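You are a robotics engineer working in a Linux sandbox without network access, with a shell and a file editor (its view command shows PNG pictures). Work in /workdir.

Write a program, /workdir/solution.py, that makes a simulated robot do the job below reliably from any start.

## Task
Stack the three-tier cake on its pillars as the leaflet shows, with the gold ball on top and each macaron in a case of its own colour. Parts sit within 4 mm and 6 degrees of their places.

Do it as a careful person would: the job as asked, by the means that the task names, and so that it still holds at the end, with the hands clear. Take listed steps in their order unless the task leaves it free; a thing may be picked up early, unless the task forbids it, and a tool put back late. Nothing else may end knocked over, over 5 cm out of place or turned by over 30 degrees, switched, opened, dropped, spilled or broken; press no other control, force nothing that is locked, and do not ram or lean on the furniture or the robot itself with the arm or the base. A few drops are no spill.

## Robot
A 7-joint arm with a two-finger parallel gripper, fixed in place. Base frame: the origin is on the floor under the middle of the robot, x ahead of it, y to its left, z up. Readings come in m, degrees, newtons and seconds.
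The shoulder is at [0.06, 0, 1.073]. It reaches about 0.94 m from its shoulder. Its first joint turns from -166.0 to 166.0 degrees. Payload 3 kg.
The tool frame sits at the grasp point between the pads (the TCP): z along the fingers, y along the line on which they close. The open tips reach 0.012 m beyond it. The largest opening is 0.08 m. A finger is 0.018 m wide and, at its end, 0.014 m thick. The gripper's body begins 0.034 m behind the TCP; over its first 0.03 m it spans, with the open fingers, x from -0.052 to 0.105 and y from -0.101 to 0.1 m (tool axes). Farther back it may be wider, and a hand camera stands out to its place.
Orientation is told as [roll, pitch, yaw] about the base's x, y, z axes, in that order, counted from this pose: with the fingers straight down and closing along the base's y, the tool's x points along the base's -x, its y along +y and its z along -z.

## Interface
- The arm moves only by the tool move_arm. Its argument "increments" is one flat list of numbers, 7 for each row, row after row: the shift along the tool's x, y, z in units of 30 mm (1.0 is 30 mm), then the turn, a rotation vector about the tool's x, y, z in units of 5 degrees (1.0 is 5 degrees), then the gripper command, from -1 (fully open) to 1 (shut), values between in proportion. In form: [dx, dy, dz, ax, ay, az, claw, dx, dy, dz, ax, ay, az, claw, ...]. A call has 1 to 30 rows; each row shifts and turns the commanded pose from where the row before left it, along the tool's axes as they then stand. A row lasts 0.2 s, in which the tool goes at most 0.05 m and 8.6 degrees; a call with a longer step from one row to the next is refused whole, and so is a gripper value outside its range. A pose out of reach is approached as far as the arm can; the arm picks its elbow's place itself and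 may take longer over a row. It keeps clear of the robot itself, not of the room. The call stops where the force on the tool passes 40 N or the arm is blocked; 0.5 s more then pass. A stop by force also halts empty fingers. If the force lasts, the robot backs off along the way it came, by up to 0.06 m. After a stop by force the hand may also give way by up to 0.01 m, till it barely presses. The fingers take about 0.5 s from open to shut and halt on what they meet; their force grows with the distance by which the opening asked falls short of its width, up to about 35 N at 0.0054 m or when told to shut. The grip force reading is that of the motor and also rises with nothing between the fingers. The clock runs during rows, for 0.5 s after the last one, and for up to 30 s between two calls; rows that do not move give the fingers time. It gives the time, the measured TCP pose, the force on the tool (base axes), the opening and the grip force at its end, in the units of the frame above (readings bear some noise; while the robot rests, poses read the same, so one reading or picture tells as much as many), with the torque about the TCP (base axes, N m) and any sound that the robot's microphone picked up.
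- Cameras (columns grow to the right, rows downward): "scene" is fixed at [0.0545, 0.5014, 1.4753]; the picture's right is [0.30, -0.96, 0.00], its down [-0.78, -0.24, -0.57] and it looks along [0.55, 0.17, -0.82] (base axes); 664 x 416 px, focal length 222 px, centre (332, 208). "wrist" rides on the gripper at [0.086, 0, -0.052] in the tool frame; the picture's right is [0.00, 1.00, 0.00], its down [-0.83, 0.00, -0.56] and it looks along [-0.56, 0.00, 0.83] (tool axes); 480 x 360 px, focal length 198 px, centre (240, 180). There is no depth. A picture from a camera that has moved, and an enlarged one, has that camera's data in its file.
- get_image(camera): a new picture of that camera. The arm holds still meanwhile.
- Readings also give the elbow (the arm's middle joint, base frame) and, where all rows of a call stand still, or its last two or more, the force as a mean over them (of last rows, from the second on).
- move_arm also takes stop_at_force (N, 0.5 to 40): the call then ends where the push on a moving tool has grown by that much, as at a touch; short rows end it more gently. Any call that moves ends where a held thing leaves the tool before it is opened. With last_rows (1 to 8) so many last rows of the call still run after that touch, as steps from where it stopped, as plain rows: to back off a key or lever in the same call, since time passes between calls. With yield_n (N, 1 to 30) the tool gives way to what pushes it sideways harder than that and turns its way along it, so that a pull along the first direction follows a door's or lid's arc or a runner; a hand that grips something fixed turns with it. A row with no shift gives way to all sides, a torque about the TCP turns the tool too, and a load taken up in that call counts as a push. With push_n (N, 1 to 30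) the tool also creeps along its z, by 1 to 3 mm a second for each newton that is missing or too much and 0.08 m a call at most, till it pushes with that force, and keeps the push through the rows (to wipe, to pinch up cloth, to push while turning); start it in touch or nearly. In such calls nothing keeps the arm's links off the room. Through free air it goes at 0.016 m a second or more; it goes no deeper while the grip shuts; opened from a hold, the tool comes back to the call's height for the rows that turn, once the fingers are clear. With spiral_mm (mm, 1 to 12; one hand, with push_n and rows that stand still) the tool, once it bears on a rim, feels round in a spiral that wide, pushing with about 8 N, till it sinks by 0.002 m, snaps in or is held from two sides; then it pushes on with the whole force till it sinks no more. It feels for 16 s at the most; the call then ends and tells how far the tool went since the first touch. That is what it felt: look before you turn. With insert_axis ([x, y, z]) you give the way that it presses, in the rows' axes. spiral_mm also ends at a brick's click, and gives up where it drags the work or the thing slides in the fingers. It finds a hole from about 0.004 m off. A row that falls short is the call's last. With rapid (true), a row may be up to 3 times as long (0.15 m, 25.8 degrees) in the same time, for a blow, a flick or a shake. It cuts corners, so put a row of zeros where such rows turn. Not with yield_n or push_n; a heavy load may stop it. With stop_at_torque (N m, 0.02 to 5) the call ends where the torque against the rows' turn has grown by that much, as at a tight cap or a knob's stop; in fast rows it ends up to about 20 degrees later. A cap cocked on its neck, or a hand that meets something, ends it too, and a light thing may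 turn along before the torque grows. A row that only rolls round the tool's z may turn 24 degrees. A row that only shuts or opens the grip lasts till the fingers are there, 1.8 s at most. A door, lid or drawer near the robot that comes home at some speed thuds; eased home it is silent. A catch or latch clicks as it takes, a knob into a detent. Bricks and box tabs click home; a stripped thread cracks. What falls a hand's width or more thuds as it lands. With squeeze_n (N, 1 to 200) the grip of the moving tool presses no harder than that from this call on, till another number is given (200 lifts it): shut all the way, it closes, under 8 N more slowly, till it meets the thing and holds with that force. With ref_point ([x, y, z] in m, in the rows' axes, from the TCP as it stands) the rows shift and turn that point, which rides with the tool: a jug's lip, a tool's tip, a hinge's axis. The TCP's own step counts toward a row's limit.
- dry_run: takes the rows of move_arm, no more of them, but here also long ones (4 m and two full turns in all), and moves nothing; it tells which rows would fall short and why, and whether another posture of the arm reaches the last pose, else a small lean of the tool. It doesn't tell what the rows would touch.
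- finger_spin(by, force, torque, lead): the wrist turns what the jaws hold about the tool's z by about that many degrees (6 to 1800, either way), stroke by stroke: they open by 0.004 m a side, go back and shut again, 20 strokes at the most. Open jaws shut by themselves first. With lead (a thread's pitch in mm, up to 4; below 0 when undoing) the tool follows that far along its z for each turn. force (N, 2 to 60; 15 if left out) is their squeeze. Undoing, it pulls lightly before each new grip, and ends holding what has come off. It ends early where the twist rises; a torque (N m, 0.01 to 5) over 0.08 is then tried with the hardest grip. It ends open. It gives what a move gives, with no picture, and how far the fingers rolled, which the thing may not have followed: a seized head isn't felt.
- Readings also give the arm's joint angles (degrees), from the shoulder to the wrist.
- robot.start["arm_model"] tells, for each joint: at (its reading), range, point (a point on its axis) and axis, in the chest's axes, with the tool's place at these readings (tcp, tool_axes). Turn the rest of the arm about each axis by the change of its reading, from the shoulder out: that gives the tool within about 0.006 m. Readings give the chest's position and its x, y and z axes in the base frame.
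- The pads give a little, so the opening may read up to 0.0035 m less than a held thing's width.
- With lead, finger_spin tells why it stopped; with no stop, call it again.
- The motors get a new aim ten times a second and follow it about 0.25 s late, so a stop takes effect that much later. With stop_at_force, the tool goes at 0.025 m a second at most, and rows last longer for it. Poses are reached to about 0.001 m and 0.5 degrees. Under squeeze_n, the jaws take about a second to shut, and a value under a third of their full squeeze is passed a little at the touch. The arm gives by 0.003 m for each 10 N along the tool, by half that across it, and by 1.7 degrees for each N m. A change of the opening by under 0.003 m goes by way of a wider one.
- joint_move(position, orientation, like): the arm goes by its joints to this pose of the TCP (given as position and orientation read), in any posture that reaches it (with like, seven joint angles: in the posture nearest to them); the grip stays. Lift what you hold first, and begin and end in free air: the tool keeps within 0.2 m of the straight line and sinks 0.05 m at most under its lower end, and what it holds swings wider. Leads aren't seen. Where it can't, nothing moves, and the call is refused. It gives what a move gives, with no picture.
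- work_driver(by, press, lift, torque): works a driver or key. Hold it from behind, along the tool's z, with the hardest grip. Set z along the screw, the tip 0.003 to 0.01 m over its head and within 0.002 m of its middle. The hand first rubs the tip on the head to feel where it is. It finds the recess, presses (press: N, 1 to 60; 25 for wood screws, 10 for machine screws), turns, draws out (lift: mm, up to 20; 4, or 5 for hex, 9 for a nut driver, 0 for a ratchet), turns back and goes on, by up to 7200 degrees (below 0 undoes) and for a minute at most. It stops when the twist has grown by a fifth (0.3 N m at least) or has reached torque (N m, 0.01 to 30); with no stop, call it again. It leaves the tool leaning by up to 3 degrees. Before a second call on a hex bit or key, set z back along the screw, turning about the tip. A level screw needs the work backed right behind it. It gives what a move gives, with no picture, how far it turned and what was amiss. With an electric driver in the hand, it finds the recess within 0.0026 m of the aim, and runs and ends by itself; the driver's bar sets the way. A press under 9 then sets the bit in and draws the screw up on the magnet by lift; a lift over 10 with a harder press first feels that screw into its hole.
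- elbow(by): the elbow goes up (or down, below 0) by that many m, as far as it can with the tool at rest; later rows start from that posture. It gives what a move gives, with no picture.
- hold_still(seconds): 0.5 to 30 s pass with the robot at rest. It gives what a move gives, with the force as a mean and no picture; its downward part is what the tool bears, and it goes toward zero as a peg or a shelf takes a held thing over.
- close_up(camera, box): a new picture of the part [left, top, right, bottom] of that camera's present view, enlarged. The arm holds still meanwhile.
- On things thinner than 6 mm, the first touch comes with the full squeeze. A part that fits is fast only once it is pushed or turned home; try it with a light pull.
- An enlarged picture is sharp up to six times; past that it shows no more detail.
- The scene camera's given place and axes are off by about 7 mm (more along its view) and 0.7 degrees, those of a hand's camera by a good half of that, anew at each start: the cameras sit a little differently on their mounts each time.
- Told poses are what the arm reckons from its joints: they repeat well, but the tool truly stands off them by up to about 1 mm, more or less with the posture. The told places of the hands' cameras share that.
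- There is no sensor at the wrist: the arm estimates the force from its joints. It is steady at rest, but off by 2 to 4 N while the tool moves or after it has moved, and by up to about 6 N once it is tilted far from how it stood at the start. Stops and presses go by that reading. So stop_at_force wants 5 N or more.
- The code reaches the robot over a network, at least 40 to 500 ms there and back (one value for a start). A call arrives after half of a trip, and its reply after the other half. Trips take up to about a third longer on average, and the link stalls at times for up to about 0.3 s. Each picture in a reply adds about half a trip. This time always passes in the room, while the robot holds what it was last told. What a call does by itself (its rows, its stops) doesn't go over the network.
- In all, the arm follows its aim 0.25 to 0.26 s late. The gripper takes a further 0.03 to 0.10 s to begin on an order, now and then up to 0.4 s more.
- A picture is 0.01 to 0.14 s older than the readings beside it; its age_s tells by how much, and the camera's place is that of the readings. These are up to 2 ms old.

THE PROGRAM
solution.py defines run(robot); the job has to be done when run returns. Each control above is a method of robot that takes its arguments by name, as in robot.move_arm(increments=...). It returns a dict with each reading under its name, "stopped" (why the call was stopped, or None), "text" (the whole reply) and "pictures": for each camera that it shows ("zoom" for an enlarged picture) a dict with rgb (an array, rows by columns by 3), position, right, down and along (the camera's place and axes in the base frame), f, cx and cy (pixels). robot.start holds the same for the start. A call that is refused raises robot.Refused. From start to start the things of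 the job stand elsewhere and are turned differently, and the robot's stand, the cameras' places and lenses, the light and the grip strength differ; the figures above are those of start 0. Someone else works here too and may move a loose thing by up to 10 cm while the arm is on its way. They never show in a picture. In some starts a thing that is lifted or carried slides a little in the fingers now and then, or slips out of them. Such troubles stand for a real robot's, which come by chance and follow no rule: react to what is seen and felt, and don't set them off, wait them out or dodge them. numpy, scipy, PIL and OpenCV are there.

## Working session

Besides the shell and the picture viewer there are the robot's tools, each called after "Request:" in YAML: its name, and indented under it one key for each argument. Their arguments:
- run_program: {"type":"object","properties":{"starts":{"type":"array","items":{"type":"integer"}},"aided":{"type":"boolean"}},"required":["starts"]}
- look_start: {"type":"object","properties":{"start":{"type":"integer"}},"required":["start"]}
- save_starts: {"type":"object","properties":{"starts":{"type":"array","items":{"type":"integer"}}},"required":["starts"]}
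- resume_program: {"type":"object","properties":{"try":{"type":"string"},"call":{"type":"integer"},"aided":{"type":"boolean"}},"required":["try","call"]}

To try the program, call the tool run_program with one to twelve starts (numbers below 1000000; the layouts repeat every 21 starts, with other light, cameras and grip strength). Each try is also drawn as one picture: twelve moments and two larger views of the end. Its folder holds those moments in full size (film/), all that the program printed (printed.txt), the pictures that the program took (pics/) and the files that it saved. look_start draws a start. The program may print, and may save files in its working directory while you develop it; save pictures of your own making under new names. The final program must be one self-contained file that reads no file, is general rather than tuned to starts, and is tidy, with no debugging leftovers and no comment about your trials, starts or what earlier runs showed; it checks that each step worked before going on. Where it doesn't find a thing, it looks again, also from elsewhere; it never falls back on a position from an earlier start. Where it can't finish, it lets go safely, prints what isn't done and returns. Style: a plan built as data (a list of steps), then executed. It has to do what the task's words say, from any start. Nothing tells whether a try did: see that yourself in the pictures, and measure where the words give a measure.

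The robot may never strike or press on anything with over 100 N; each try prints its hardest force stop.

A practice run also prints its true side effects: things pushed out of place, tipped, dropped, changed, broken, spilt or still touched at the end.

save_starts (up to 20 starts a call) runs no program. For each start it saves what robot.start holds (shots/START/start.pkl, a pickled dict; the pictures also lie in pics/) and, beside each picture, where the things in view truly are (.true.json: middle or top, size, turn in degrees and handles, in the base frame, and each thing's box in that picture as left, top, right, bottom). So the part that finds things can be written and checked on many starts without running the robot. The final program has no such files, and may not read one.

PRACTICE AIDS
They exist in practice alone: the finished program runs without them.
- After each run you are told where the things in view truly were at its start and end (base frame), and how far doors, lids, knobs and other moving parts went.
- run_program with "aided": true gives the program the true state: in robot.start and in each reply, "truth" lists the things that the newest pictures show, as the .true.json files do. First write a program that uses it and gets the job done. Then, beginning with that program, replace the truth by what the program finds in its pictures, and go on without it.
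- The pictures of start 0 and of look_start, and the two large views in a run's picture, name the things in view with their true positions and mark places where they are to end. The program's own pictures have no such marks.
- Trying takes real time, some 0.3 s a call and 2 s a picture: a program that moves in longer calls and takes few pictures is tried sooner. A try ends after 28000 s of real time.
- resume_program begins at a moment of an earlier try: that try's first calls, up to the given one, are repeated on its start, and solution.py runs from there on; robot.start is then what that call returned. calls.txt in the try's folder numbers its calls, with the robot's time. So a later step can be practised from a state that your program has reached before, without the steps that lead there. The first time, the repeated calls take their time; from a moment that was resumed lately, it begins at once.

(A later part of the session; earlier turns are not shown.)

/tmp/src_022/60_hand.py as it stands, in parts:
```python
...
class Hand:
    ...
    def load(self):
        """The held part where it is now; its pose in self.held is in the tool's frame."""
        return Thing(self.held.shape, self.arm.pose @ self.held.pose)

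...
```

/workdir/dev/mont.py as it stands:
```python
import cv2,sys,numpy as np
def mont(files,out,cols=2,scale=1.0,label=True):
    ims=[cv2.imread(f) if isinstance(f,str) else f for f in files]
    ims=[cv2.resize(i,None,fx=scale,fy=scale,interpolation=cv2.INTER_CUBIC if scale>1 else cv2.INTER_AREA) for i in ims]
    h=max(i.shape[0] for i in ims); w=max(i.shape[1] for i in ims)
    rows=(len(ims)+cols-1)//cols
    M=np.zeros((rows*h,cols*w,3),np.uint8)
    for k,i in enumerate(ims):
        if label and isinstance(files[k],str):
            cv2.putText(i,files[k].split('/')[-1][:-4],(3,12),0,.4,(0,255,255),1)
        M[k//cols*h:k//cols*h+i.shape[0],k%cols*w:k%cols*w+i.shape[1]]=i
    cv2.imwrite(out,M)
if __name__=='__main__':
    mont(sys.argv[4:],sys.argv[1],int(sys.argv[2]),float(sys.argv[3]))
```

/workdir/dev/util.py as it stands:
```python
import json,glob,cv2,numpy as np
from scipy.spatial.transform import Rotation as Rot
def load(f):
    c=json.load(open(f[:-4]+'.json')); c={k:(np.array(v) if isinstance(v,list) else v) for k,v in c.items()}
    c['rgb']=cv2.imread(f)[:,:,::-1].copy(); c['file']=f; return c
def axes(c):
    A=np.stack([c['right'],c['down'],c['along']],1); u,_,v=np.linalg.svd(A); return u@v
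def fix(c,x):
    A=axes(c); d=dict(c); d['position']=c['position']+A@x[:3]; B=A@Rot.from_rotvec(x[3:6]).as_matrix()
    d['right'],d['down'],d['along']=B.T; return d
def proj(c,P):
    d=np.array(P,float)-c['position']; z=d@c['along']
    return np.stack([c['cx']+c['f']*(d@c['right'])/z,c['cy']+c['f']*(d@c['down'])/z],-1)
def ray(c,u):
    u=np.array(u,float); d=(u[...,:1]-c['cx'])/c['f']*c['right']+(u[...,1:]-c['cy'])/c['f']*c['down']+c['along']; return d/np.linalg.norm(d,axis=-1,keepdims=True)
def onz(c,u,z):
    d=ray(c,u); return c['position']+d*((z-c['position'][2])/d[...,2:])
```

```bash
cd /workdir; cat src/40_*.py; cat dev/t_plan.py
```

```text
# ----------------------------------------------------------------------------------------- finders

def chart_below(view, height, step=0.002):
    """A map of what a view shows steeply enough."""
    drop = view.pose.p[2] - height
    return Map(flat(view.pose.p) + height * Z, min(1.2 * drop + 0.03, 0.55), step)


def spot_cake(view, counter):
    """Where a large blue disc stands on gold, roughly."""
    chart = Map(flat(SHOULDER) + (counter + 0.05) * Z, 1.0, 0.005)
    blue, shown = chart.draw(view, "blue")
    gold = chart.draw(view, "gold")[0] * shown
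    score = np.minimum(chart.mean(blue * shown > 0.5, 0, 0.08), 1.5 * chart.mean(gold > 0.5, 0.095, 0.16))
    return [flat(p) + counter * Z for p, _ in chart.peaks([score], 0.22, 0.3, 1)]


def spot_sockets(tier, view, chart, least=0.45):
    """Poses at which a tier's four dark sockets show on a map at the height of its top."""
    light, shown = chart.draw(view, "light")
    inner, outer = tier.ring
    darkness = np.tanh(2 * (chart.mean(light, inner, outer + 0.002) - chart.mean(light, 0, inner - 0.003))) * shown
    darkness = cv2.GaussianBlur(np.sqrt(np.maximum(darkness, 0)), (0, 0), 0.0012 / chart.step)
    yaws = range(0, 90, 3)
    scores = [np.prod([slid_image(darkness, turn(Z, yaw) @ socket / chart.step) for socket in tier.sockets], axis=0) ** 0.5
              for yaw in yaws]
    return [upright(p - tier.height * Z, yaws[k]) for p, k in chart.peaks(scores, least, 0.08, 2)]


def spot_discs(view, colour, height, radius, cake):
    """Where patches of a colour and size lie off the cake board."""
    chart = chart_below(view, height)
    tint = np.prod(chart.draw(view, colour), axis=0) * (np.linalg.norm(flat(chart.points - cake.p), axis=2) > BOTTOM.BOARD + 0.004)
    score = chart.mean(tint, 0, radius) - 2.4 * chart.mean(tint, 1.7 * radius + 0.01, 1.7 * radius + 0.018)
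    return [p for p, _ in chart.peaks([score], 0.3, 2.6 * radius, 16)]


def spot_slate(view, counter):
    """Points of the counter that something flat and dark covers."""
    chart = chart_below(view, counter, 0.01)
    light, shown = chart.draw(view, "light")
    return chart.points[chart.mean((light < -0.4) * shown * (chart.draw(view, "blue")[0] < 0.3), 0, 0.025) > 0.8]


def spot_rack(view, counter):
    chart = chart_below(view, counter + 0.025, 0.004)
    wood = np.prod(chart.draw(view, "wood"), axis=0)
    length, width, _ = np.subtract(RACK.HIGH, RACK.LOW)
    yaws = range(0, 180, 4)
    scores = [2.2 * chart.bar(wood, yaw, length, width) - 2.0 * chart.bar(wood, yaw, length + 0.04, width + 0.04) for yaw in yaws]
    return [upright(flat(p) + counter * Z, yaws[k]) for p, k in chart.peaks(scores, 0.25, 0.15, 2)]


def evidence_of(shape, view, height, known):
    """A picture of how much each pixel looks like the middle of a part; what the known bodies cover counts as unseen."""
    width = shape.width * view.f / (view.pose.p[2] - height)
    tint = cv2.GaussianBlur(view.channel(shape.colour), (0, 0), width / 5)
    evidence = tint * np.max([view.standing_out(scale * width, len(shape.core) > 1) for scale in (1.0, 1.6)], axis=0)
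    for body in known:
        outline = cv2.convexHull(np.int32(np.clip(view.project(body), -3000, 3000)))
        cv2.polylines(cv2.fillConvexPoly(evidence, outline, UNSEEN), [outline], True, UNSEEN, 4)
    return np.where(view.channel("free") > 0, evidence, np.float32(UNSEEN))


def spot_strays(shape, views, centre, known, solids, most=5):
    """Poses near a point of the counter at which a part stands out in all views, and rests on the counter or the solids."""
    pictures = [evidence_of(shape, view, centre[2] + 0.03, known) for view in views]

    def evidence(points):
        grids = (np.float32(view.project(points)).reshape(len(points), -1, 2) for view in views)
        seen = [cv2.remap(picture, grid, None, cv2.INTER_LINEAR, borderValue=UNSEEN) for picture, grid in zip(pictures, grids)]
        return (np.prod(np.add(seen, 0.1), axis=0) ** (1 / len(views))).reshape(points.shape[:-1])

    def gaps(points):
        return np.minimum(clearance(points[..., None, :], solids), points[..., 2] - centre[2]) - shape.width / 2

    def cores(axes):
        return cells[:, None, None] + axes[..., None, :] * shape.core[:, None]

    cells = centre + np.stack(np.meshgrid(span(0.25, 0.004), span(0.25, 0.004), np.arange(0.008, 0.33, 0.004)), axis=-1)
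    cells = cells.reshape(-1, 3)[np.argsort(-evidence(cells).ravel())[:60000]]
    cells = cells[np.abs(gaps(cells) - shape.core[-1] / 2) < shape.core[-1] / 2 + 0.3 * shape.width][:5000]
    if not len(cells):
        return []
    axes = directions(600)[:300 if len(shape.core) > 1 else 1]
    axes = axes[np.argsort(-evidence(cores(axes)).mean(axis=2) - (axes[:, 2] == 1), axis=1)[:, :6]]
    gap, half = gaps(cores(axes)), len(shape.core) // 2
    rests = (gap[..., :half + 1].min(axis=2) < 0.005) & ((gap[..., half:].min(axis=2) < 0.005) | (axes[..., 2] == 1))
    scores, found = evidence(cores(axes)).mean(axis=2) * rests * (gap.min(axis=2) > -0.3 * shape.width), []
    while len(found) < most and scores.max() > 0.25:
        cell, axis = np.unravel_index(scores.argmax(), scores.shape)
        found.append(shape.centred(cells[cell], pointing(axes[cell, axis])))
        scores[clearance(cells[:, None], shape.solids(found[-1])) < 0.006] = 0
    return found


def measure_stray(shape, views, guess, solids, rounds=1):
    """Measures a part of which little more than the place is known."""
    gauge, pose = Gauge(shape, views, solids), guess
    for _ in range(rounds):
        rough = gauge.hunt(pose, (5, 5, 4, 7, 7, 7))
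        rivals = sorted(shape.lookalikes(rough), key=lambda rival: -gauge.contrast(rival, 0.002))[:3]
        starts = [pose, rough] + [gauge.hunt(rival, (2, 2, 2, 4, 4, 4), (0.002, 0.0012), 600) for rival in rivals]
        pose, support = max((gauge.fit(start, (4, 4, 4, 6, 6, 6)) for start in starts), key=lambda found: found[1])
    return pose if isinstance(shape, Tier) else min(shape.variants(pose), key=lambda variant: variant.lean).unspun, support


def measure_rack(view, guess, solids):
    """The rack's pose, turned so that its row of gold pillars is where the picture has it."""
    gauge = Gauge(RACK, [view], solids)
    start = gauge.search(guess, (span(9, 3), span(9, 3), [0], [0], [0], span(6, 2)), 0.003)
    pose, support = gauge.fit(guess, (10, 10, 0, 0, 0, 6), start=start)

    def gold_row(candidate):
        tops = np.array([(candidate @ place)(z * Z) for shape, place in RACK.stock() if shape is SHORT for z in (0.07, 0.08, 0.09)])
        return view.sample("yellow", view.project(tops)).mean()

    return max((pose, pose @ spin(180)), key=gold_row), support


def measure_loose(shape, views, guess, solids, reach=0.009):
    """Measures a part that rests near a guessed pose."""
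    gauge, shifts = Gauge(shape, views, solids), span(reach * 1e3, 1.5)
    start = gauge.search(guess, (shifts, shifts, [0], [0], [0], [0]), 0.0015)
    if isinstance(shape, Tier):
        return gauge.fit(guess, (10, 10, 1, 0.7, 0.7, 4 * (len(shape.sockets) > 1)), start=start)
    return gauge.fit(guess, (10, 10, 2.5, 5, 5, 5), start=start)


def measure_ball(views, centre, solids):
    """Measures a ball that lies on its stick, whichever way that points."""
    axes = turn(Y, 74.0)
    guess, gauge = Pose(centre - axes @ BALL.middle, axes), Gauge(BALL, views, solids)
    poses = [guess.turned(turn(Z, yaw), centre) for yaw in range(0, 360, 20)]
    starts = [gauge.search(pose, (span(4, 2), span(4, 2), [0], [0], [0], span(10, 2.5)), 0.0015) for pose in poses]
    ranked = sorted((gauge.changed(pose, start) for pose, start in zip(poses, starts)), key=gauge.contrast)
    return max((gauge.fit(pose, (10, 10, 2.5, 4, 4, 8)) for pose in ranked[-2:]), key=lambda found: found[1])


def find_stick(views, pose, solids):
    """The ball's pose, turned to where the views show its stick as a crisp and bright bar, if they do anywhere."""
    axes, centre, solids = directions(8000), pose(BALL.middle), solids + BALL.solids(pose)[:1]
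    points = centre - axes[:, None] * np.linspace(BALL.RADIUS + 0.003, 0.036, 8)[:, None]
    shown, count = 0.0, 3.0
    for view in views:
        across = unit(np.cross(axes[:, None], points - view.pose.p))
        light = [view.sample("light", view.project(points + offset * across)) for offset in (-0.0042, -0.0018, 0.0018, 0.0042)]
        seen = view.shows(view.project(points)) & ~hidden(points.reshape(-1, 3), view.pose.p, solids).reshape(len(axes), -1)
        steps = np.clip(np.minimum(light[1] - light[0], light[2] - light[3]) / 0.4, 0, 1)
        shown += np.sum(seen * steps * view.sample("white", view.project(points)), axis=1)
        count += seen.sum(axis=1)
    return BALL.centred(centre, pointing(axes[np.argmax(shown / count)])) if np.max(shown / count) > 0.56 else pose


def measure_feet(tier, views, pose, solids):
    """The tier's pose, turned to where low views show its feet."""
    gauge = Gauge(Feet(tier), views, solids)
    guess = max((pose @ spin(yaw) for yaw in np.arange(-45, 45, 2.0)), key=lambda p: gauge.contrast(p, 0.001))
    seen, support = gauge.fit(guess, (0.7, 0.7, 0.5, 0, 0, 3), (0.0015, 0.0008))
    return pose @ spin(seen.yaw - pose.yaw), support


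def landmarks(views):
    """Points in space of the features that two views share."""
    sift, seen, points = cv2.SIFT_create(1500, contrastThreshold=0.015), [], [np.zeros((0, 3))]
    for view in views:
        grey, free = (cv2.resize(np.uint8(image), None, fx=2, fy=2, interpolation=cv2.INTER_CUBIC)
                      for image in (view.rgb.mean(axis=2), view.channel("free")))
        keys, marks = sift.detectAndCompute(grey, free)
        if len(keys) > 10:
            seen.append((view.pose.p, view.ray((np.array([key.pt for key in keys]) - 0.5) / 2), marks))
    for (a, rays_a, marks_a), (b, rays_b, marks_b) in itertools.combinations(seen, 2):
        pairs = np.array([(m.queryIdx, m.trainIdx) for m, n in cv2.BFMatcher().knnMatch(marks_a, marks_b, k=2)
                          if m.distance < 0.8 * n.distance], int).reshape(-1, 2)
        u, v = rays_a[pairs[:, 0]], rays_b[pairs[:, 1]]
        normal = np.cross(u, v)
        size = np.maximum(np.sum(normal * normal, axis=1), 1e-9)
        s, t = (np.sum(np.cross(b - a, ray) * normal, axis=1) / size for ray in (v, u))
        p, q = a + s[:, None] * u, b + t[:, None] * v
        points.append(((p + q) / 2)[(np.linalg.norm(p - q, axis=1) < 0.003) & (size > 0.02) & (s > 0.1) & (t > 0.1)])
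    return np.vstack(points)


def find_leaflet(views, cake):
    """The pose of the steep, printed sheet behind the cake, or None."""
    points = landmarks(views)
    points = points[(points[:, 2] > cake.p[2] + 0.025) & (np.linalg.norm(flat(points - cake.p), axis=1) > 0.17)]
    if len(points) < 40:
        return None
    a, b, c = points[np.random.default_rng(0).integers(len(points), size=(3, 1500))]
    normals = unit(np.cross(b - a, c - a))
    on_plane = np.abs(normals @ points.T - np.sum(normals * a, axis=1)[:, None]) < 0.004
    points = points[on_plane[np.argmax(on_plane.sum(axis=1) * (np.linalg.norm(flat(normals), axis=1) > 0.6))]]
    if len(points) < 40:
        return None
    middle = points.mean(axis=0)
    normal = np.linalg.svd(points - middle, full_matrices=False)[2][2]
    normal = normal * np.sign(normal @ (SHOULDER - middle))
    along = unit(np.cross(Z, normal))
    up = np.cross(normal, along)
    guess = Pose(middle - up * (middle[2] - cake.p[2]) / up[2], np.column_stack([along, up, normal]))
    gauge = Gauge(LEAFLET, views, frame=guess.R)
    return gauge.changed(guess, gauge.search(guess, (span(120, 2), [0], [0], [0], [0], [0]), 0.004))


def find_brink(views, solids, origin, yaws, stretch):
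    """The edge of the counter that has about one of these directions, some way out from a point on the counter, or None."""
    brink, found, slack = Brink(*stretch), [], float(len(yaws) > 1)

    def agreement(pose):
        """A line on the floor fits in one view only, so the best view is left out."""
        return sum(sorted(Gauge(brink, [view], solids).contrast(pose, 0.003) for view in views)[:-1])

    for yaw, distance in itertools.product(yaws, (0.2, 0.35, 0.5)):
        guess = upright(origin - distance * heading(yaw + 90), yaw)
        gauge = Gauge(brink, views, solids, guess.R)
        rough = gauge.changed(guess, gauge.search(guess, ([0], span(80, 3), [0], [0], [0], span(8 * slack, 0.5)), 0.003))
        found.append(gauge.fit(rough, (0, 6, 0, 0, 0, slack), (0.006, 0.004)))
    return max((pose for pose, support in found if support > 0.5 and agreement(pose) > 25), key=agreement, default=None)


def calibrate(lens, views, cake):
    """Finds how the hand camera sits, and with it the bottom tier, from views of the sockets."""
    traces, clear = [], 0
    for view in views:
        gauge = Gauge(SOCKETS, [view])
        for rough in spot_sockets(BOTTOM, view, Map(cake(BOTTOM.height * Z), 0.1, 0.001), 0.2)[:1]:
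            rough = upright(rough.p, cake.yaw + wrap(rough.yaw - cake.yaw, 90))
            seen, support = gauge.fit(rough, (9, 9, 9, 1, 1, 3), (0.002, 0.0012, 0.0007))
            if support > 0.7:
                traces, clear = traces + [(edge, trace(edge, seen, 0.0006)) for edge in gauge.edges(seen)], clear + 1
    if clear < 4:
        raise Trouble("the bottom tier's sockets aren't clear in the pictures")

    def apply(values):
        lens.mount = Pose(values[:3] / 1e3, turn(values[3:6]))
        return upright(cake.p + values[6:9] / 1e3, cake.yaw + values[9])

    doubt, values = np.array([4, 4, 6, 0.4, 0.4, 0.4, 50, 50, 50, 10]), np.zeros(10)
    for near in (5.0, 0.4):
        values = least_squares(lambda v: np.r_[misses(apply(v), traces), 0.3 * v / doubt], values,
                               loss="soft_l1", f_scale=near).x
    if np.median(np.abs(misses(apply(values), traces))) > 0.4:
        raise Trouble("the views of the bottom tier disagree")
    return apply(values)


def counter_colour(view, centre):
    points = np.vstack([circle(radius, 0.0, 120) for radius in np.arange(0.165, 0.25, 0.01)]) + centre
    pixels = view.project(points)
    u, v = pixels[view.shows(pixels)].round().astype(int).T
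    colours = view.rgb[v, u]
    colours = colours[colours.sum(axis=1) > np.percentile(colours.sum(axis=1), 35)]
    return np.float32(np.median(colours, axis=0))


def read_cases(view, cake):
    """The colour of each of the six cases and its place on the bottom tier; yellow is what is neither pink nor teal."""
    def tints(first):
        places = BOTTOM.CASE_CIRCLE * heading(first + 60.0 * np.arange(6)) + BOTTOM.BOARD_TOP * Z
        pixels = view.project(cake(places[:, None] + circle(0.012, 0.0, 12)))
        return places, np.array([view.sample(colour, pixels).mean(axis=1) for colour in ("pink", "teal")])

    places, shares = max((tints(first) for first in (15.0, 45.0)), key=lambda found: found[1].sum())
    colours = [("pink", "teal")[share.argmax()] if share.max() > 0.3 else "yellow" for share in shares.T]
    if any(colours.count(colour) != 2 for colour in MACARONS):
        raise Trouble("the cases' colours aren't clear")
    return list(zip(colours, places))

exec(open('/workdir/dev/off.py').read())
import multiprocessing as mp
np.set_printoptions(precision=0,suppress=True)
def one(s):
    R=Rec(f'runs/012_start{s}'); it=[i for i in R.items if i['name']=='survey'][0]; sn=it['after']; sc=R.scene(sn); cake=sc.cake
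    V=[R.view(n,sn) for n in range(sn['pic']-4,sn['pic']+1)]
    t=time.process_time(); sc.note_edges(V); res=[]
    C=upright(cake.p,-45).inverse
    res.append(f'{s} edges front {C(sc.front.p)[1]*1e3:.0f} {sc.front.yaw:.1f} side {C(sc.side.p)[0]*1e3:.0f} ({time.process_time()-t:.0f})')
    job=Job(RB(pickle.load(open(f'shots/{s}/start.pkl','rb')))); job.scene=job.hand.scene=sc
    plan=make_plan([('pink',BOTTOM.CASE_CIRCLE*heading(15+60.*k)+.012*Z) for k in range(6)])
    sc.loose=[t for t in sc.loose if not isinstance(t.shape,Macaron)]
    sc.built+=[Thing(p.shape,cake@p.seat) for p in plan[:10]]; sc.racked=[t for t in sc.racked if t.shape is not LONG]
    mid=sc.parts(MIDDLE)[0]; top=sc.parts(TOP)[0]
    tr=[x for x in truth0(s) if x['name']=='top tier']
    if tr: top.pose=upright(top.pose.p,tr[0]['yaw']+45)
    F=sc.front.inverse
    out=[f'   mid {F(mid.pose.p)[:2]*1e3} top {F(top.pose.p)[:2]*1e3}']
    job.locate=lambda sh:(sc.parts(sh)[0],None)
    job.find_feet=lambda th:None
    def pk(th,v,g): out.append(f'grips {len(g)} q {Postures([th.pose@g[0].pose]).angles[0][3:7]}' if g else 'NO GRIPS'); job.th=th
    def pd(pl): job.th.pose=pl[0]; out.append(f'{job.th.shape.name[:4]}->{F(job.th.middle)[:2]*1e3}')
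    def sl(th,v,plans):
        if not plans: raise Trouble('no plans')
        pl,g=plans[0]
        out.append(f'| {th.shape.name[:3]} drag {bearing(C.R@th.pose.R@g.pose.p):.0f} to {F(pl.p)[:2]*1e3} turn {wrap(pl.yaw-th.pose.yaw):.0f} ({len(plans)})'); th.pose=pl
    job.pick_up=pk; job.put_down=pd; job.slide=sl
    for k in (10,15,16):
        t=time.process_time()
        try: job.fetch(plan[k])
        except (Trouble,IndexError) as e: out.append('TROUBLE '+str(e))
        res.append(' '.join(out)+f' [{time.process_time()-t:.0f}s]'); out=['      '+plan[min(k+5,16)].shape.name]
        sh=plan[k].shape
        sc.loose=[t for t in sc.loose if t.shape is not sh]; sc.built.append(Thing(sh,job.seat(plan[k])))
        if k==10: sc.built+=[Thing(p.shape,job.seat(p)) for p in plan[11:15]]; sc.racked=sc.racked[:1]
    return '\n'.join(res)
with mp.Pool(2) as p:
    for r in p.imap(one,[int(a) for a in sys.argv[1:]] or range(10)): print(r,flush=True)
```

```bash
cd /workdir; for s in 3 4; do echo "--- $s"; grep -n -m1 -B8 -A10 "at its end" runs/022_start$s/log.txt | cut -c1-260; done; for s in 0 5; do echo "--- $s";  grep -n -m1 -B5 -A4 "robot's body" runs/022_start$s/log.txt | cut -c1-260; done
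```

```text
--- 3
122-[428 p109] slides_to_edge 3 from [-295.3  256.7   -0.6] yaw 76 to [-175.3   46.5    0. ] yaw 98 grip -71 (0.2)
123-[432 p110] remeasure middle tier True [0.86, 0.87] err [ 0.9  0.1 -0.7] tilt 0.1/0 dyaw -0.3 (0.4)
124-[437 p111] reach_for 0.87 (0.5)
125-[439 p111] grasp [316.4 489.7 770.9] r 0.55 q [ 61. -10.  -8.  96.] lean 20 real q [63.2, 33.3, 6.2, 132.0, 42.7, -6.7, 50.1] open 7.7 (0.5)
126-[441 p112] measure_held [0.92, 0.91] open 7.7 g11.3 in hand [ 0.7 78.8 27.2] axis [ 0.5 19.9] err [ 0.2  0.3 -1.1] tilt 0.6/0 dyaw 0.2 (0.2)
127-[443 p113] measure_held [0.84, 0.86] open 5.3 g15.6 in hand [-0.1 78.9 27.4] axis [-0.5 17.2] err [ 0.2  1.8 -4.4] tilt 2.6/3 dyaw 0.2 (0.2)
128-[448 p113] let_go [0.288, 0.332, 0.775] t1 (0.0)
129-[448 p113] slide middle tier to [-175.3   46.5    0. ] off [ 0.1  2.5 -0.7] -0.0 (0.9)
130:[449 p113]    dry: would fall short: row 6, 7, 8, 9, 10, 11, 12, 13 (row 6: joint 5, 6 at its end (1 is at the shoulder); short by 0.017 m and 9.0 degrees; another posture of the arm reaches the last pose)
131-[450 p113]    dry: would fall short: row 6, 7, 8, 9, 10, 11, 12, 13 (row 6: joint 5, 6 at its end (1 is at the shoulder); short by 0.017 m and 9.0 degrees; another posture of the arm reaches the last pose)
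132-[451 p113]    dry: would fall short: row 6, 7, 8, 9, 10, 11, 12, 13, 14, 15 (row 6: joint 5, 6 at its end (1 is at the shoulder); short by 0.011 m and 7.0 degrees; another posture of the arm reaches the last pose)
133-[452 p113]    dry: would fall short: row 6, 7, 8, 9, 10, 11, 12, 13, 14, 15 (row 6: joint 5, 6 at its end (1 is at the shoulder); short by 0.011 m and 7.0 degrees; another posture of the arm reaches the last pose)
134-[453 p113]    dry: would fall short: row 6, 7, 8, 9, 10 (row 6: joint 5, 6 at its end (1 is at the shoulder); short by 0.012 m and 3.0 degrees; another posture of the arm reaches the last pose)
135-[454 p113]    dry: would fall short: row 6, 7, 8, 9, 10 (row 6: joint 5, 6 at its end (1 is at the shoulder); short by 0.012 m and 3.0 degrees; another posture of the arm reaches the last pose)
136-[455 p113]    dry: would fall short: row 6, 7, 8, 9, 10, 11, 12, 13, 14, 15, 16, 17, 18 (row 6: joint 5, 6 at its end (1 is at the shoulder); short by 0.004 m and 4.0 degrees; another posture of the arm reaches the last
137-[456 p113]    dry: would fall short: row 6, 7, 8, 9, 10, 11, 12, 13, 14, 15, 16, 17, 18 (row 6: joint 5, 6 at its end (1 is at the shoulder); short by 0.004 m and 4.0 degrees; another posture of the arm reaches the last
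138-[457 p113]    dry: would fall short: row 3, 4, 5, 6, 7, 8, 9 (row 3: joint 5, 6 at its end (1 is at the shoulder); short by 0.005 m and 6.0 degrees; another posture of the arm reaches the last pose)
139-[458 p113]    dry: would fall short: row 4, 5, 6, 7, 8, 9, 10, 11 (row 4: joint 5, 6 at its end (1 is at the shoulder); short by 0.005 m and 6.0 degrees; another posture of the arm reaches the last pose)
140-[459 p113]    dry: would fall short: row 4, 5, 6, 7, 8, 9, 10, 11 (row 4: joint 5, 6 at its end (1 is at the shoulder); short by 0.005 m and 6.0 degrees; another posture of the arm reaches the last pose)
--- 4
189-[628 p159] slides_to_edge 40 from [-184.    46.2   -0.9] yaw 37 to [-214.   27.    0.] yaw 52 grip -132 (2.5)
190-[634 p160] remeasure top tier True [0.93, 0.87] err [ 1.6 -0.  -0.1] tilt 0.3/0 dyaw -0.4 (0.3)
191-[639 p161] reach_for 0.7 (0.6)
192-[641 p161] grasp [140.3 416.7 771.2] r 0.42 q [ 82. -71.  28.  56.] lean 27 real q [113.6, 41.8, -16.7, 118.6, 146.4, -28.5, -141.4] open 4.8 (0.6)
193-[643 p162] measure_held [0.51, 0.92] open 4.8 g9.2 in hand [  0.9 -55.7  20.6] axis [  0.  -15.8] err [1.7 0.2 0.6] tilt 10.7/11 dyaw -1.6 (0.3)
194-[645 p163] measure_held [0.91, 0.9] open 4.8 g9.8 in hand [  1.2 -55.9  20.5] axis [  0.1 -15.9] err [1.9 0.9 0.3] tilt 10.5/10 dyaw -1.4 (0.3)
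195-[650 p163] let_go [0.168, 0.428, 0.77] t0 (0.0)
196-[650 p163] slide top tier to [-214.   27.    0.] off [5.2 1.9 7. ] 0.0 (1.2)
197:[651 p163]    dry: would fall short: row 2, 3, 4, 5, 6, 7 (row 2: joint 5, 6 at its end (1 is at the shoulder); short by 0.016 m and 10.0 degrees; another posture of the arm reaches the last pose)
198-[652 p163]    dry: would fall short: row 3, 4, 5, 6, 7, 8, 9 (row 3: joint 5, 6 at its end (1 is at the shoulder); short by 0.016 m and 10.0 degrees; another posture of the arm reaches the last pose)
199-[653 p163]    dry: would fall short: row 3, 4, 5, 6, 7, 8, 9, 10 (row 3: joint 5, 6 at its end (1 is at the shoulder); short by 0.014 m and 10.0 degrees; another posture of the arm reaches the last pose)
200-[654 p163]    dry: would fall short: row 4, 5, 6, 7, 8, 9, 10, 11, 12, 13, 14 (row 4: joint 5, 6 at its end (1 is at the shoulder); short by 0.012 m and 8.0 degrees; another posture of the arm reaches the last pose)
201-[655 p163]    dry: would fall short: row 3, 4, 5, 6, 7, 8, 9, 10 (row 3: joint 5, 6 at its end (1 is at the shoulder); short by 0.014 m and 10.0 degrees; another posture of the arm reaches the last pose)
202-[656 p163]    dry: would fall short: row 2, 3, 4, 5, 6, 7 (row 2: joint 5, 6 at its end (1 is at the shoulder); short by 0.016 m and 10.0 degrees; another posture of the arm reaches the last pose)
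203-[657 p163]    dry: would fall short: row 3, 4, 5, 6, 7, 8, 9 (row 3: joint 5, 6 at its end (1 is at the shoulder); short by 0.016 m and 10.0 degrees; another posture of the arm reaches the last pose)
204-[658 p163]    dry: would fall short: row 3, 4, 5, 6, 7, 8, 9, 10 (row 3: joint 5, 6 at its end (1 is at the shoulder); short by 0.014 m and 10.0 degrees; another posture of the arm reaches the last pose)
205-[659 p163]    dry: would fall short: row 4, 5, 6, 7, 8, 9, 10, 11, 12, 13, 14 (row 4: joint 5, 6 at its end (1 is at the shoulder); short by 0.012 m and 8.0 degrees; another posture of the arm reaches the last pose)
206-[660 p163]    dry: would fall short: row 3, 4, 5, 6, 7, 8, 9, 10 (row 3: joint 5, 6 at its end (1 is at the shoulder); short by 0.014 m and 10.0 degrees; another posture of the arm reaches the last pose)
207-[661 p163]    dry: would fall short: row 2, 3, 4, 5, 6, 7, 8, 9, 10 (row 2: joint 5, 6 at its end (1 is at the shoulder); short by 0.01 m and 10.0 degrees; another posture of the arm reaches the last pose)
--- 0
205-[667 p170] let_go [0.046, 0.468, 0.77] t0 (0.0)
206-[667 p170] slide top tier to [-218.4   27.     0. ] off [ 6.3 -5.  -6.2] 3.9 (1.3)
207-[671 p172] remeasure top tier True [0.98, 0.97] err [-0.6  0.4 -0.8] tilt 0.3/0 dyaw -1.0 (0.2)
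208-[679 p174] find_feet [0.77, 0.77] err [-0.6  0.4 -0.8] tilt 0.3/0 dyaw -0.5 (1.5)
209-[679 p174] choose_grips 6 [ -2.8 439.9 762.5] r 0.44 q [126. -84.  90. -95.] lean 90 (0.0)
210:[680 p174]    dry: would fall short: row 11, 12, 13, 14 (row 11: the arm would meet the robot's body; short by 0.008 m and 6.0 degrees; no clear posture reaches the last pose from here; it does with the tool turned by [
211-[681 p174]    dry: would fall short: row 15, 16, 17 (row 15: the arm would meet the robot's body; short by 0.011 m and 12.0 degrees; no clear posture reaches the last pose from here; it does with the tool turned by [-8.
212-[682 p174]    dry: would fall short: row 17, 18, 19, 20, 21 (row 17: the arm would meet the robot's body; short by 0.003 m and 5.0 degrees; no clear posture reaches the last pose from here; it does with the tool turned 
213-[683 p174]    dry: would fall short: row 11, 12, 13 (row 11: the arm would meet the robot's body; short by 0.008 m and 5.0 degrees; no clear posture reaches the last pose from here; it does with the tool turned by [-8.0
214-[684 p174]    dry: would fall short: row 15, 16 (row 15: the arm would meet the robot's body; short by 0.011 m and 11.0 degrees; no clear posture reaches the last pose from here; it does with the tool turned by [-8.0, 1
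--- 5
190-[660 p170] inspect 0.98 off seat [0.6 0.7 0.2] err [0.5 0.1 0.5] tilt 0.4/0 (0.3)
191-[660 p170] == top tier onto the short pillars 0
192-[665 p172] remeasure top tier True [0.99, 0.98] err [0.8 0.8 0.2] tilt 0.5/0 dyaw -9.0 (0.2)
193-[672 p174] find_feet [0.91, 0.82] err [0.8 0.8 0.2] tilt 0.5/0 dyaw 1.2 (1.3)
194-[672 p174] choose_grips 6 [-11.9 443.7 762.7] r 0.45 q [127. -93.  90. -92.] lean 90 (0.0)
195:[673 p174]    dry: would fall short: row 12, 13, 14, 15 (row 12: the arm would meet the robot's body; short by 0.018 m and 12.0 degrees; no clear posture reaches the last pose from here; it does with the tool turned by 
196-[674 p174]    dry: would fall short: row 15, 16, 17, 18 (row 15: the arm would meet the robot's body; short by 0.01 m and 10.0 degrees; no clear posture reaches the last pose from here; it does with the tool turned by [
197-[675 p174]    dry: would fall short: row 18, 19, 20, 21, 22, 23, 24 (row 18: the arm would meet the robot's body; short by 0.004 m and 7.0 degrees; no clear posture reaches the last pose from here; it does with the tool
198-[676 p174]    dry: would fall short: row 12, 13, 14 (row 12: the arm would meet the robot's body; short by 0.016 m and 11.0 degrees; no clear posture reaches the last pose from here; it does with the tool turned by [-19
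199-[677 p174]    dry: would fall short: row 15, 16, 17 (row 15: the arm would meet the robot's body; short by 0.008 m and 8.0 degrees; no clear posture reaches the last pose from here; it does with the tool turned by [-19.
```

```bash
cd /workdir; cat dev/off.py; python3 - <<'E'
import pickle
s=pickle.load(open('shots/0/start.pkl','rb'))
print(s['arm_model']); print(s['text'][:1500])
E
head -c 1500 runs/022_start3/calls.txt; grep -n "joint_move\|elbow" runs/022_start3/calls.txt | tail -5 | cut -c1-200
```

```text
import sys,glob,json,time,pickle; sys.path.insert(0,'/workdir/dev')
for f in sorted(glob.glob('/workdir/src/[1-8]*.py')): exec(compile(open(f).read(),f,'exec'))
import util
from mont import mont
np.set_printoptions(precision=4,suppress=True,linewidth=170)
def truth0(s): return json.load(open(f'/workdir/shots/{s}/pics/000_scene.true.json'))['things']
def canvas(view,scale=1): return cv2.resize(np.uint8(view.rgb[:,:,::-1]),None,fx=scale,fy=scale,interpolation=cv2.INTER_CUBIC)
def overlay(view,shape,pose,scale=1,col=(0,255,0),im=None,solids=()):
    if im is None: im=canvas(view,scale)
    for e in Gauge(shape,[view],solids).edges(pose):
        for u in view.project(pose(e.points)): cv2.circle(im,tuple(np.int32(((u+.5)*scale-.5)*8)),5,col,-1,cv2.LINE_AA,3)
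    return im
def survey_views(s):
    cal=pickle.load(open('/workdir/dev/cals.pkl','rb'))[s]
    lens=Lens(cal[2]); lens.mount=Pose(cal[0],cal[1])
    fs=sorted(glob.glob(f'/workdir/runs/009_start{s}/pics/*.png'))
    V=[View(util.load(f),lens,.08) for f in fs[1:]]
    return V,upright(cal[3],cal[4])

SHAPES={s.name:s for s in [*MACARONS.values(),LONG,SHORT,BOTTOM,MIDDLE,TOP,BALL,RACK]}
class Rec:
    def __init__(s,d):
        s.d=d; r=pickle.load(open(d+'/rec.pkl','rb')); s.items=r['items']; s.truth=r['truth']; s.start=r.get('start')
        s.files=[f for f in sorted(glob.glob(d+'/pics/*.png'),key=lambda f:int(f.split('/')[-1].split('_')[0])) if not f.split('/')[-1].startswith('000')]
    def lens(s,snap):
        l=Lens(snap['white']); l.mount=Pose(*snap['mount']); return l
    def view(s,n,snap,opening=None): return View(util.load(s.files[n]),s.lens(snap),snap['opening'] if opening is None else opening)
    def un(s,x,snap):
        if isinstance(x,list): return [s.un(y,snap) for y in x]
        if isinstance(x,tuple):
            if x[0]=='view': return s.view(x[1],snap,x[2])
            if x[0]=='pose': return Pose(*x[1])
            if x[0]=='thing': return Thing(SHAPES[x[1]],Pose(*x[2]))
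            if x[0]=='shape': return SHAPES[x[1]]
        return x
    def scene(s,snap):
        sc=Scene.__new__(Scene); sc.counter=snap['counter']; sc.fixtures=[]; sc.covered=[]
        for k,d in snap['fixtures']:
            f=globals()[k].__new__(globals()[k]); f.__dict__.update(d)
            if k=='Block': f.corners=Pose(f.centre,f.axes)(box_skin(*zip(-f.half,f.half),1.0)); sc.fixtures.append(f)
        sc.scene_camera=Drum(Pose([0,3,3]),.05,0,.1); sc.cases=snap.get('cases') or next((i['result'] for i in s.items if i['name']=='survey' and 'result' in i),[])
        for g in ('built','racked','loose'): setattr(sc,g,[Thing(SHAPES[n],Pose(*p)) for n,p in snap[g]])
        sc.front,sc.side=(snap.get(k) and Pose(*snap[k]) for k in ('front','side'))
        return sc
    def true(s,n,shape,near):
        T=[t for t in s.truth[n] if t['name']==shape.name.replace('gold ','chocolate ')]
        return min(T,key=lambda t:np.linalg.norm(np.array(t['centre'])-near)) if T else None
def sheet(ims,cols,out='/tmp/m.png',scale=1):
    ims=[cv2.resize(i,None,fx=scale,fy=scale,interpolation=cv2.INTER_AREA) for i in ims]
    while len(ims)%cols: ims.append(ims[0]*0)
    cv2.imwrite(out,np.vstack([np.hstack(ims[i:i+cols]) for i in range(0,len(ims),cols)]))
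np.set_printoptions(precision=0,suppress=True)
class RB:
    def __init__(s,st): s.start=st
def mk(R,sn,s):
    job=Job(RB(pickle.load(open(f'shots/{s}/start.pkl','rb')))); job.scene=job.hand.scene=R.scene(sn)
    job.arm.aim=Pose(*sn['aim']); job.arm.pose=Pose(*sn['pose']); job.arm.opening=sn['opening']
    if sn['held']: job.hand.held=Thing(SHAPES[sn['held'][0][0]],Pose(*sn['held'][0][1]))
    job.hand.lens=R.lens(sn)
    return job
{'at': [-4.19, -26.96, -0.87, 151.25, -0.46, 55.72, -4.65], 'range': [[-164.0, 164.0], [-99.0, 99.0], [-164.0, 164.0], [6.0, 174.0], [-164.0, 164.0], [-33.0, 179.0], [-209.0, 119.0]], 'point': [[0.06, 0.0, 0.0], [0.06, 0.0, 0.0], [-0.0829, 0.0105, 0.2816], [-0.0097, 0.0038, 0.3191], [0.3528, -0.0267, 0.1709], [0.3528, -0.0267, 0.1709], [0.4405, -0.0339, 0.0639]], 'axis': [[0.0, 0.0, 1.0], [0.0731, 0.9973, 0.0], [-0.4522, 0.0332, 0.8913], [0.0867, 0.9962, 0.0069], [0.8235, -0.0677, -0.5633], [0.0821, 0.9966, 0.0002], [0.0, 0.0002, -1.0]], 'slides': [False, False, False, False, False, False, False], 'tcp': [0.4405, -0.0338, -0.0361], 'tool_axes': [[-1.0, 0.0011, 0.0], [0.0011, 1.0, 0.0002], [0.0, 0.0002, -1.0]]}
time_s: 0.0
position: [0.4405, -0.0338, 1.037]
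orientation: [0.0, 0.0, -0.1]
ft_force: [0.0, 0.0, 0.0]
ft_torque: [0.0, 0.0, 0.0]
opening: 0.08
grip_force: 0.1
joint angles: [-4.2, -27.0, -0.9, 151.2, -0.5, 55.7, -4.6]
elbow: [-0.0101, 0.0039, 1.3919]
chest position: [0.0, -0.0, 1.073]
chest axes: [[1.0, 0.0, 0.0], [0.0, 1.0, 0.0], [0.0, 0.0, 1.0]]
1 0.3 s dry_run
2 3.0 s move_arm
3 3.2 s get_image
4 3.5 s close_up
5 3.8 s dry_run
6 6.3 s move_arm
7 6.5 s close_up
8 6.7 s dry_run
9 9.3 s move_arm
10 9.5 s close_up
11 9.7 s dry_run
12 12.4 s move_arm
13 12.5 s close_up
14 12.8 s dry_run
15 16.4 s move_arm
16 16.6 s close_up
17 16.8 s dry_run
18 19.1 s move_arm
19 19.2 s close_up
20 19.5 s dry_run
21 25.3 s move_arm
22 25.5 s close_up
23 25.8 s dry_run
24 28.0 s move_arm
25 28.2 s close_up
26 28.4 s dry_run
27 32.1 s move_arm
28 33.6 s joint_move
29 33.7 s close_up
30 36.1 s dry_run
31 41.9 s move_arm
32 42.0 s get_image
33 42.3 s dry_run
34 45.0 s move_arm
35 45.1 s get_image
36 45.4 s dry_run
37 47.7 s move_arm
38 47.8 s get_image
39 48.1 s dry_run
40 50.8 s move_arm
41 51.0 s get_image
42 51.2 s dry_run
43 53.9 s move_arm
44 54.0 s get_image
45 54.3 s dry_run
46 56.7 s move_arm
47 58.2 s joint_move
48 58.3 s get_image
49 58.6 s dry_run
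50 61.2 s move_arm
51 61.4 s get_image
52 91.6 s dry_run
53 94.7 s move_arm
54 94.9 s get_image
55 96.6 s close_up
56 97.1 s dry_run
57 99.3 s move_arm
58 100.4 s move_arm
59 100.5 s close_up
60 101.8 s move_arm
61 104.0 s move_arm
62 105.2 s move_arm
63 105.5 s dry_run
64 107.4 s move_arm
65 107.5 s get_image
66 110.0 s dry_run
67 112.0 s move_arm
68 112.2 s get_image
69 114.0 s close_up
70 114.5 s dry_run
71 116.4 s move_arm
72 117.4 s move_arm
73 117.6 s close_up
74 118.6 s move_arm
75 121.7 s move_arm
76 123.7 s move_arm
77 125.1 s move_arm
78 126.8 s move_arm
79 128.9 s move_arm
80 2427:2427 1133.2 s elbow
2446:2446 1140.2 s elbow
2465:2465 1147.4 s elbow
2484:2484 1154.6 s elbow
2503:2503 1162.0 s elbow
```

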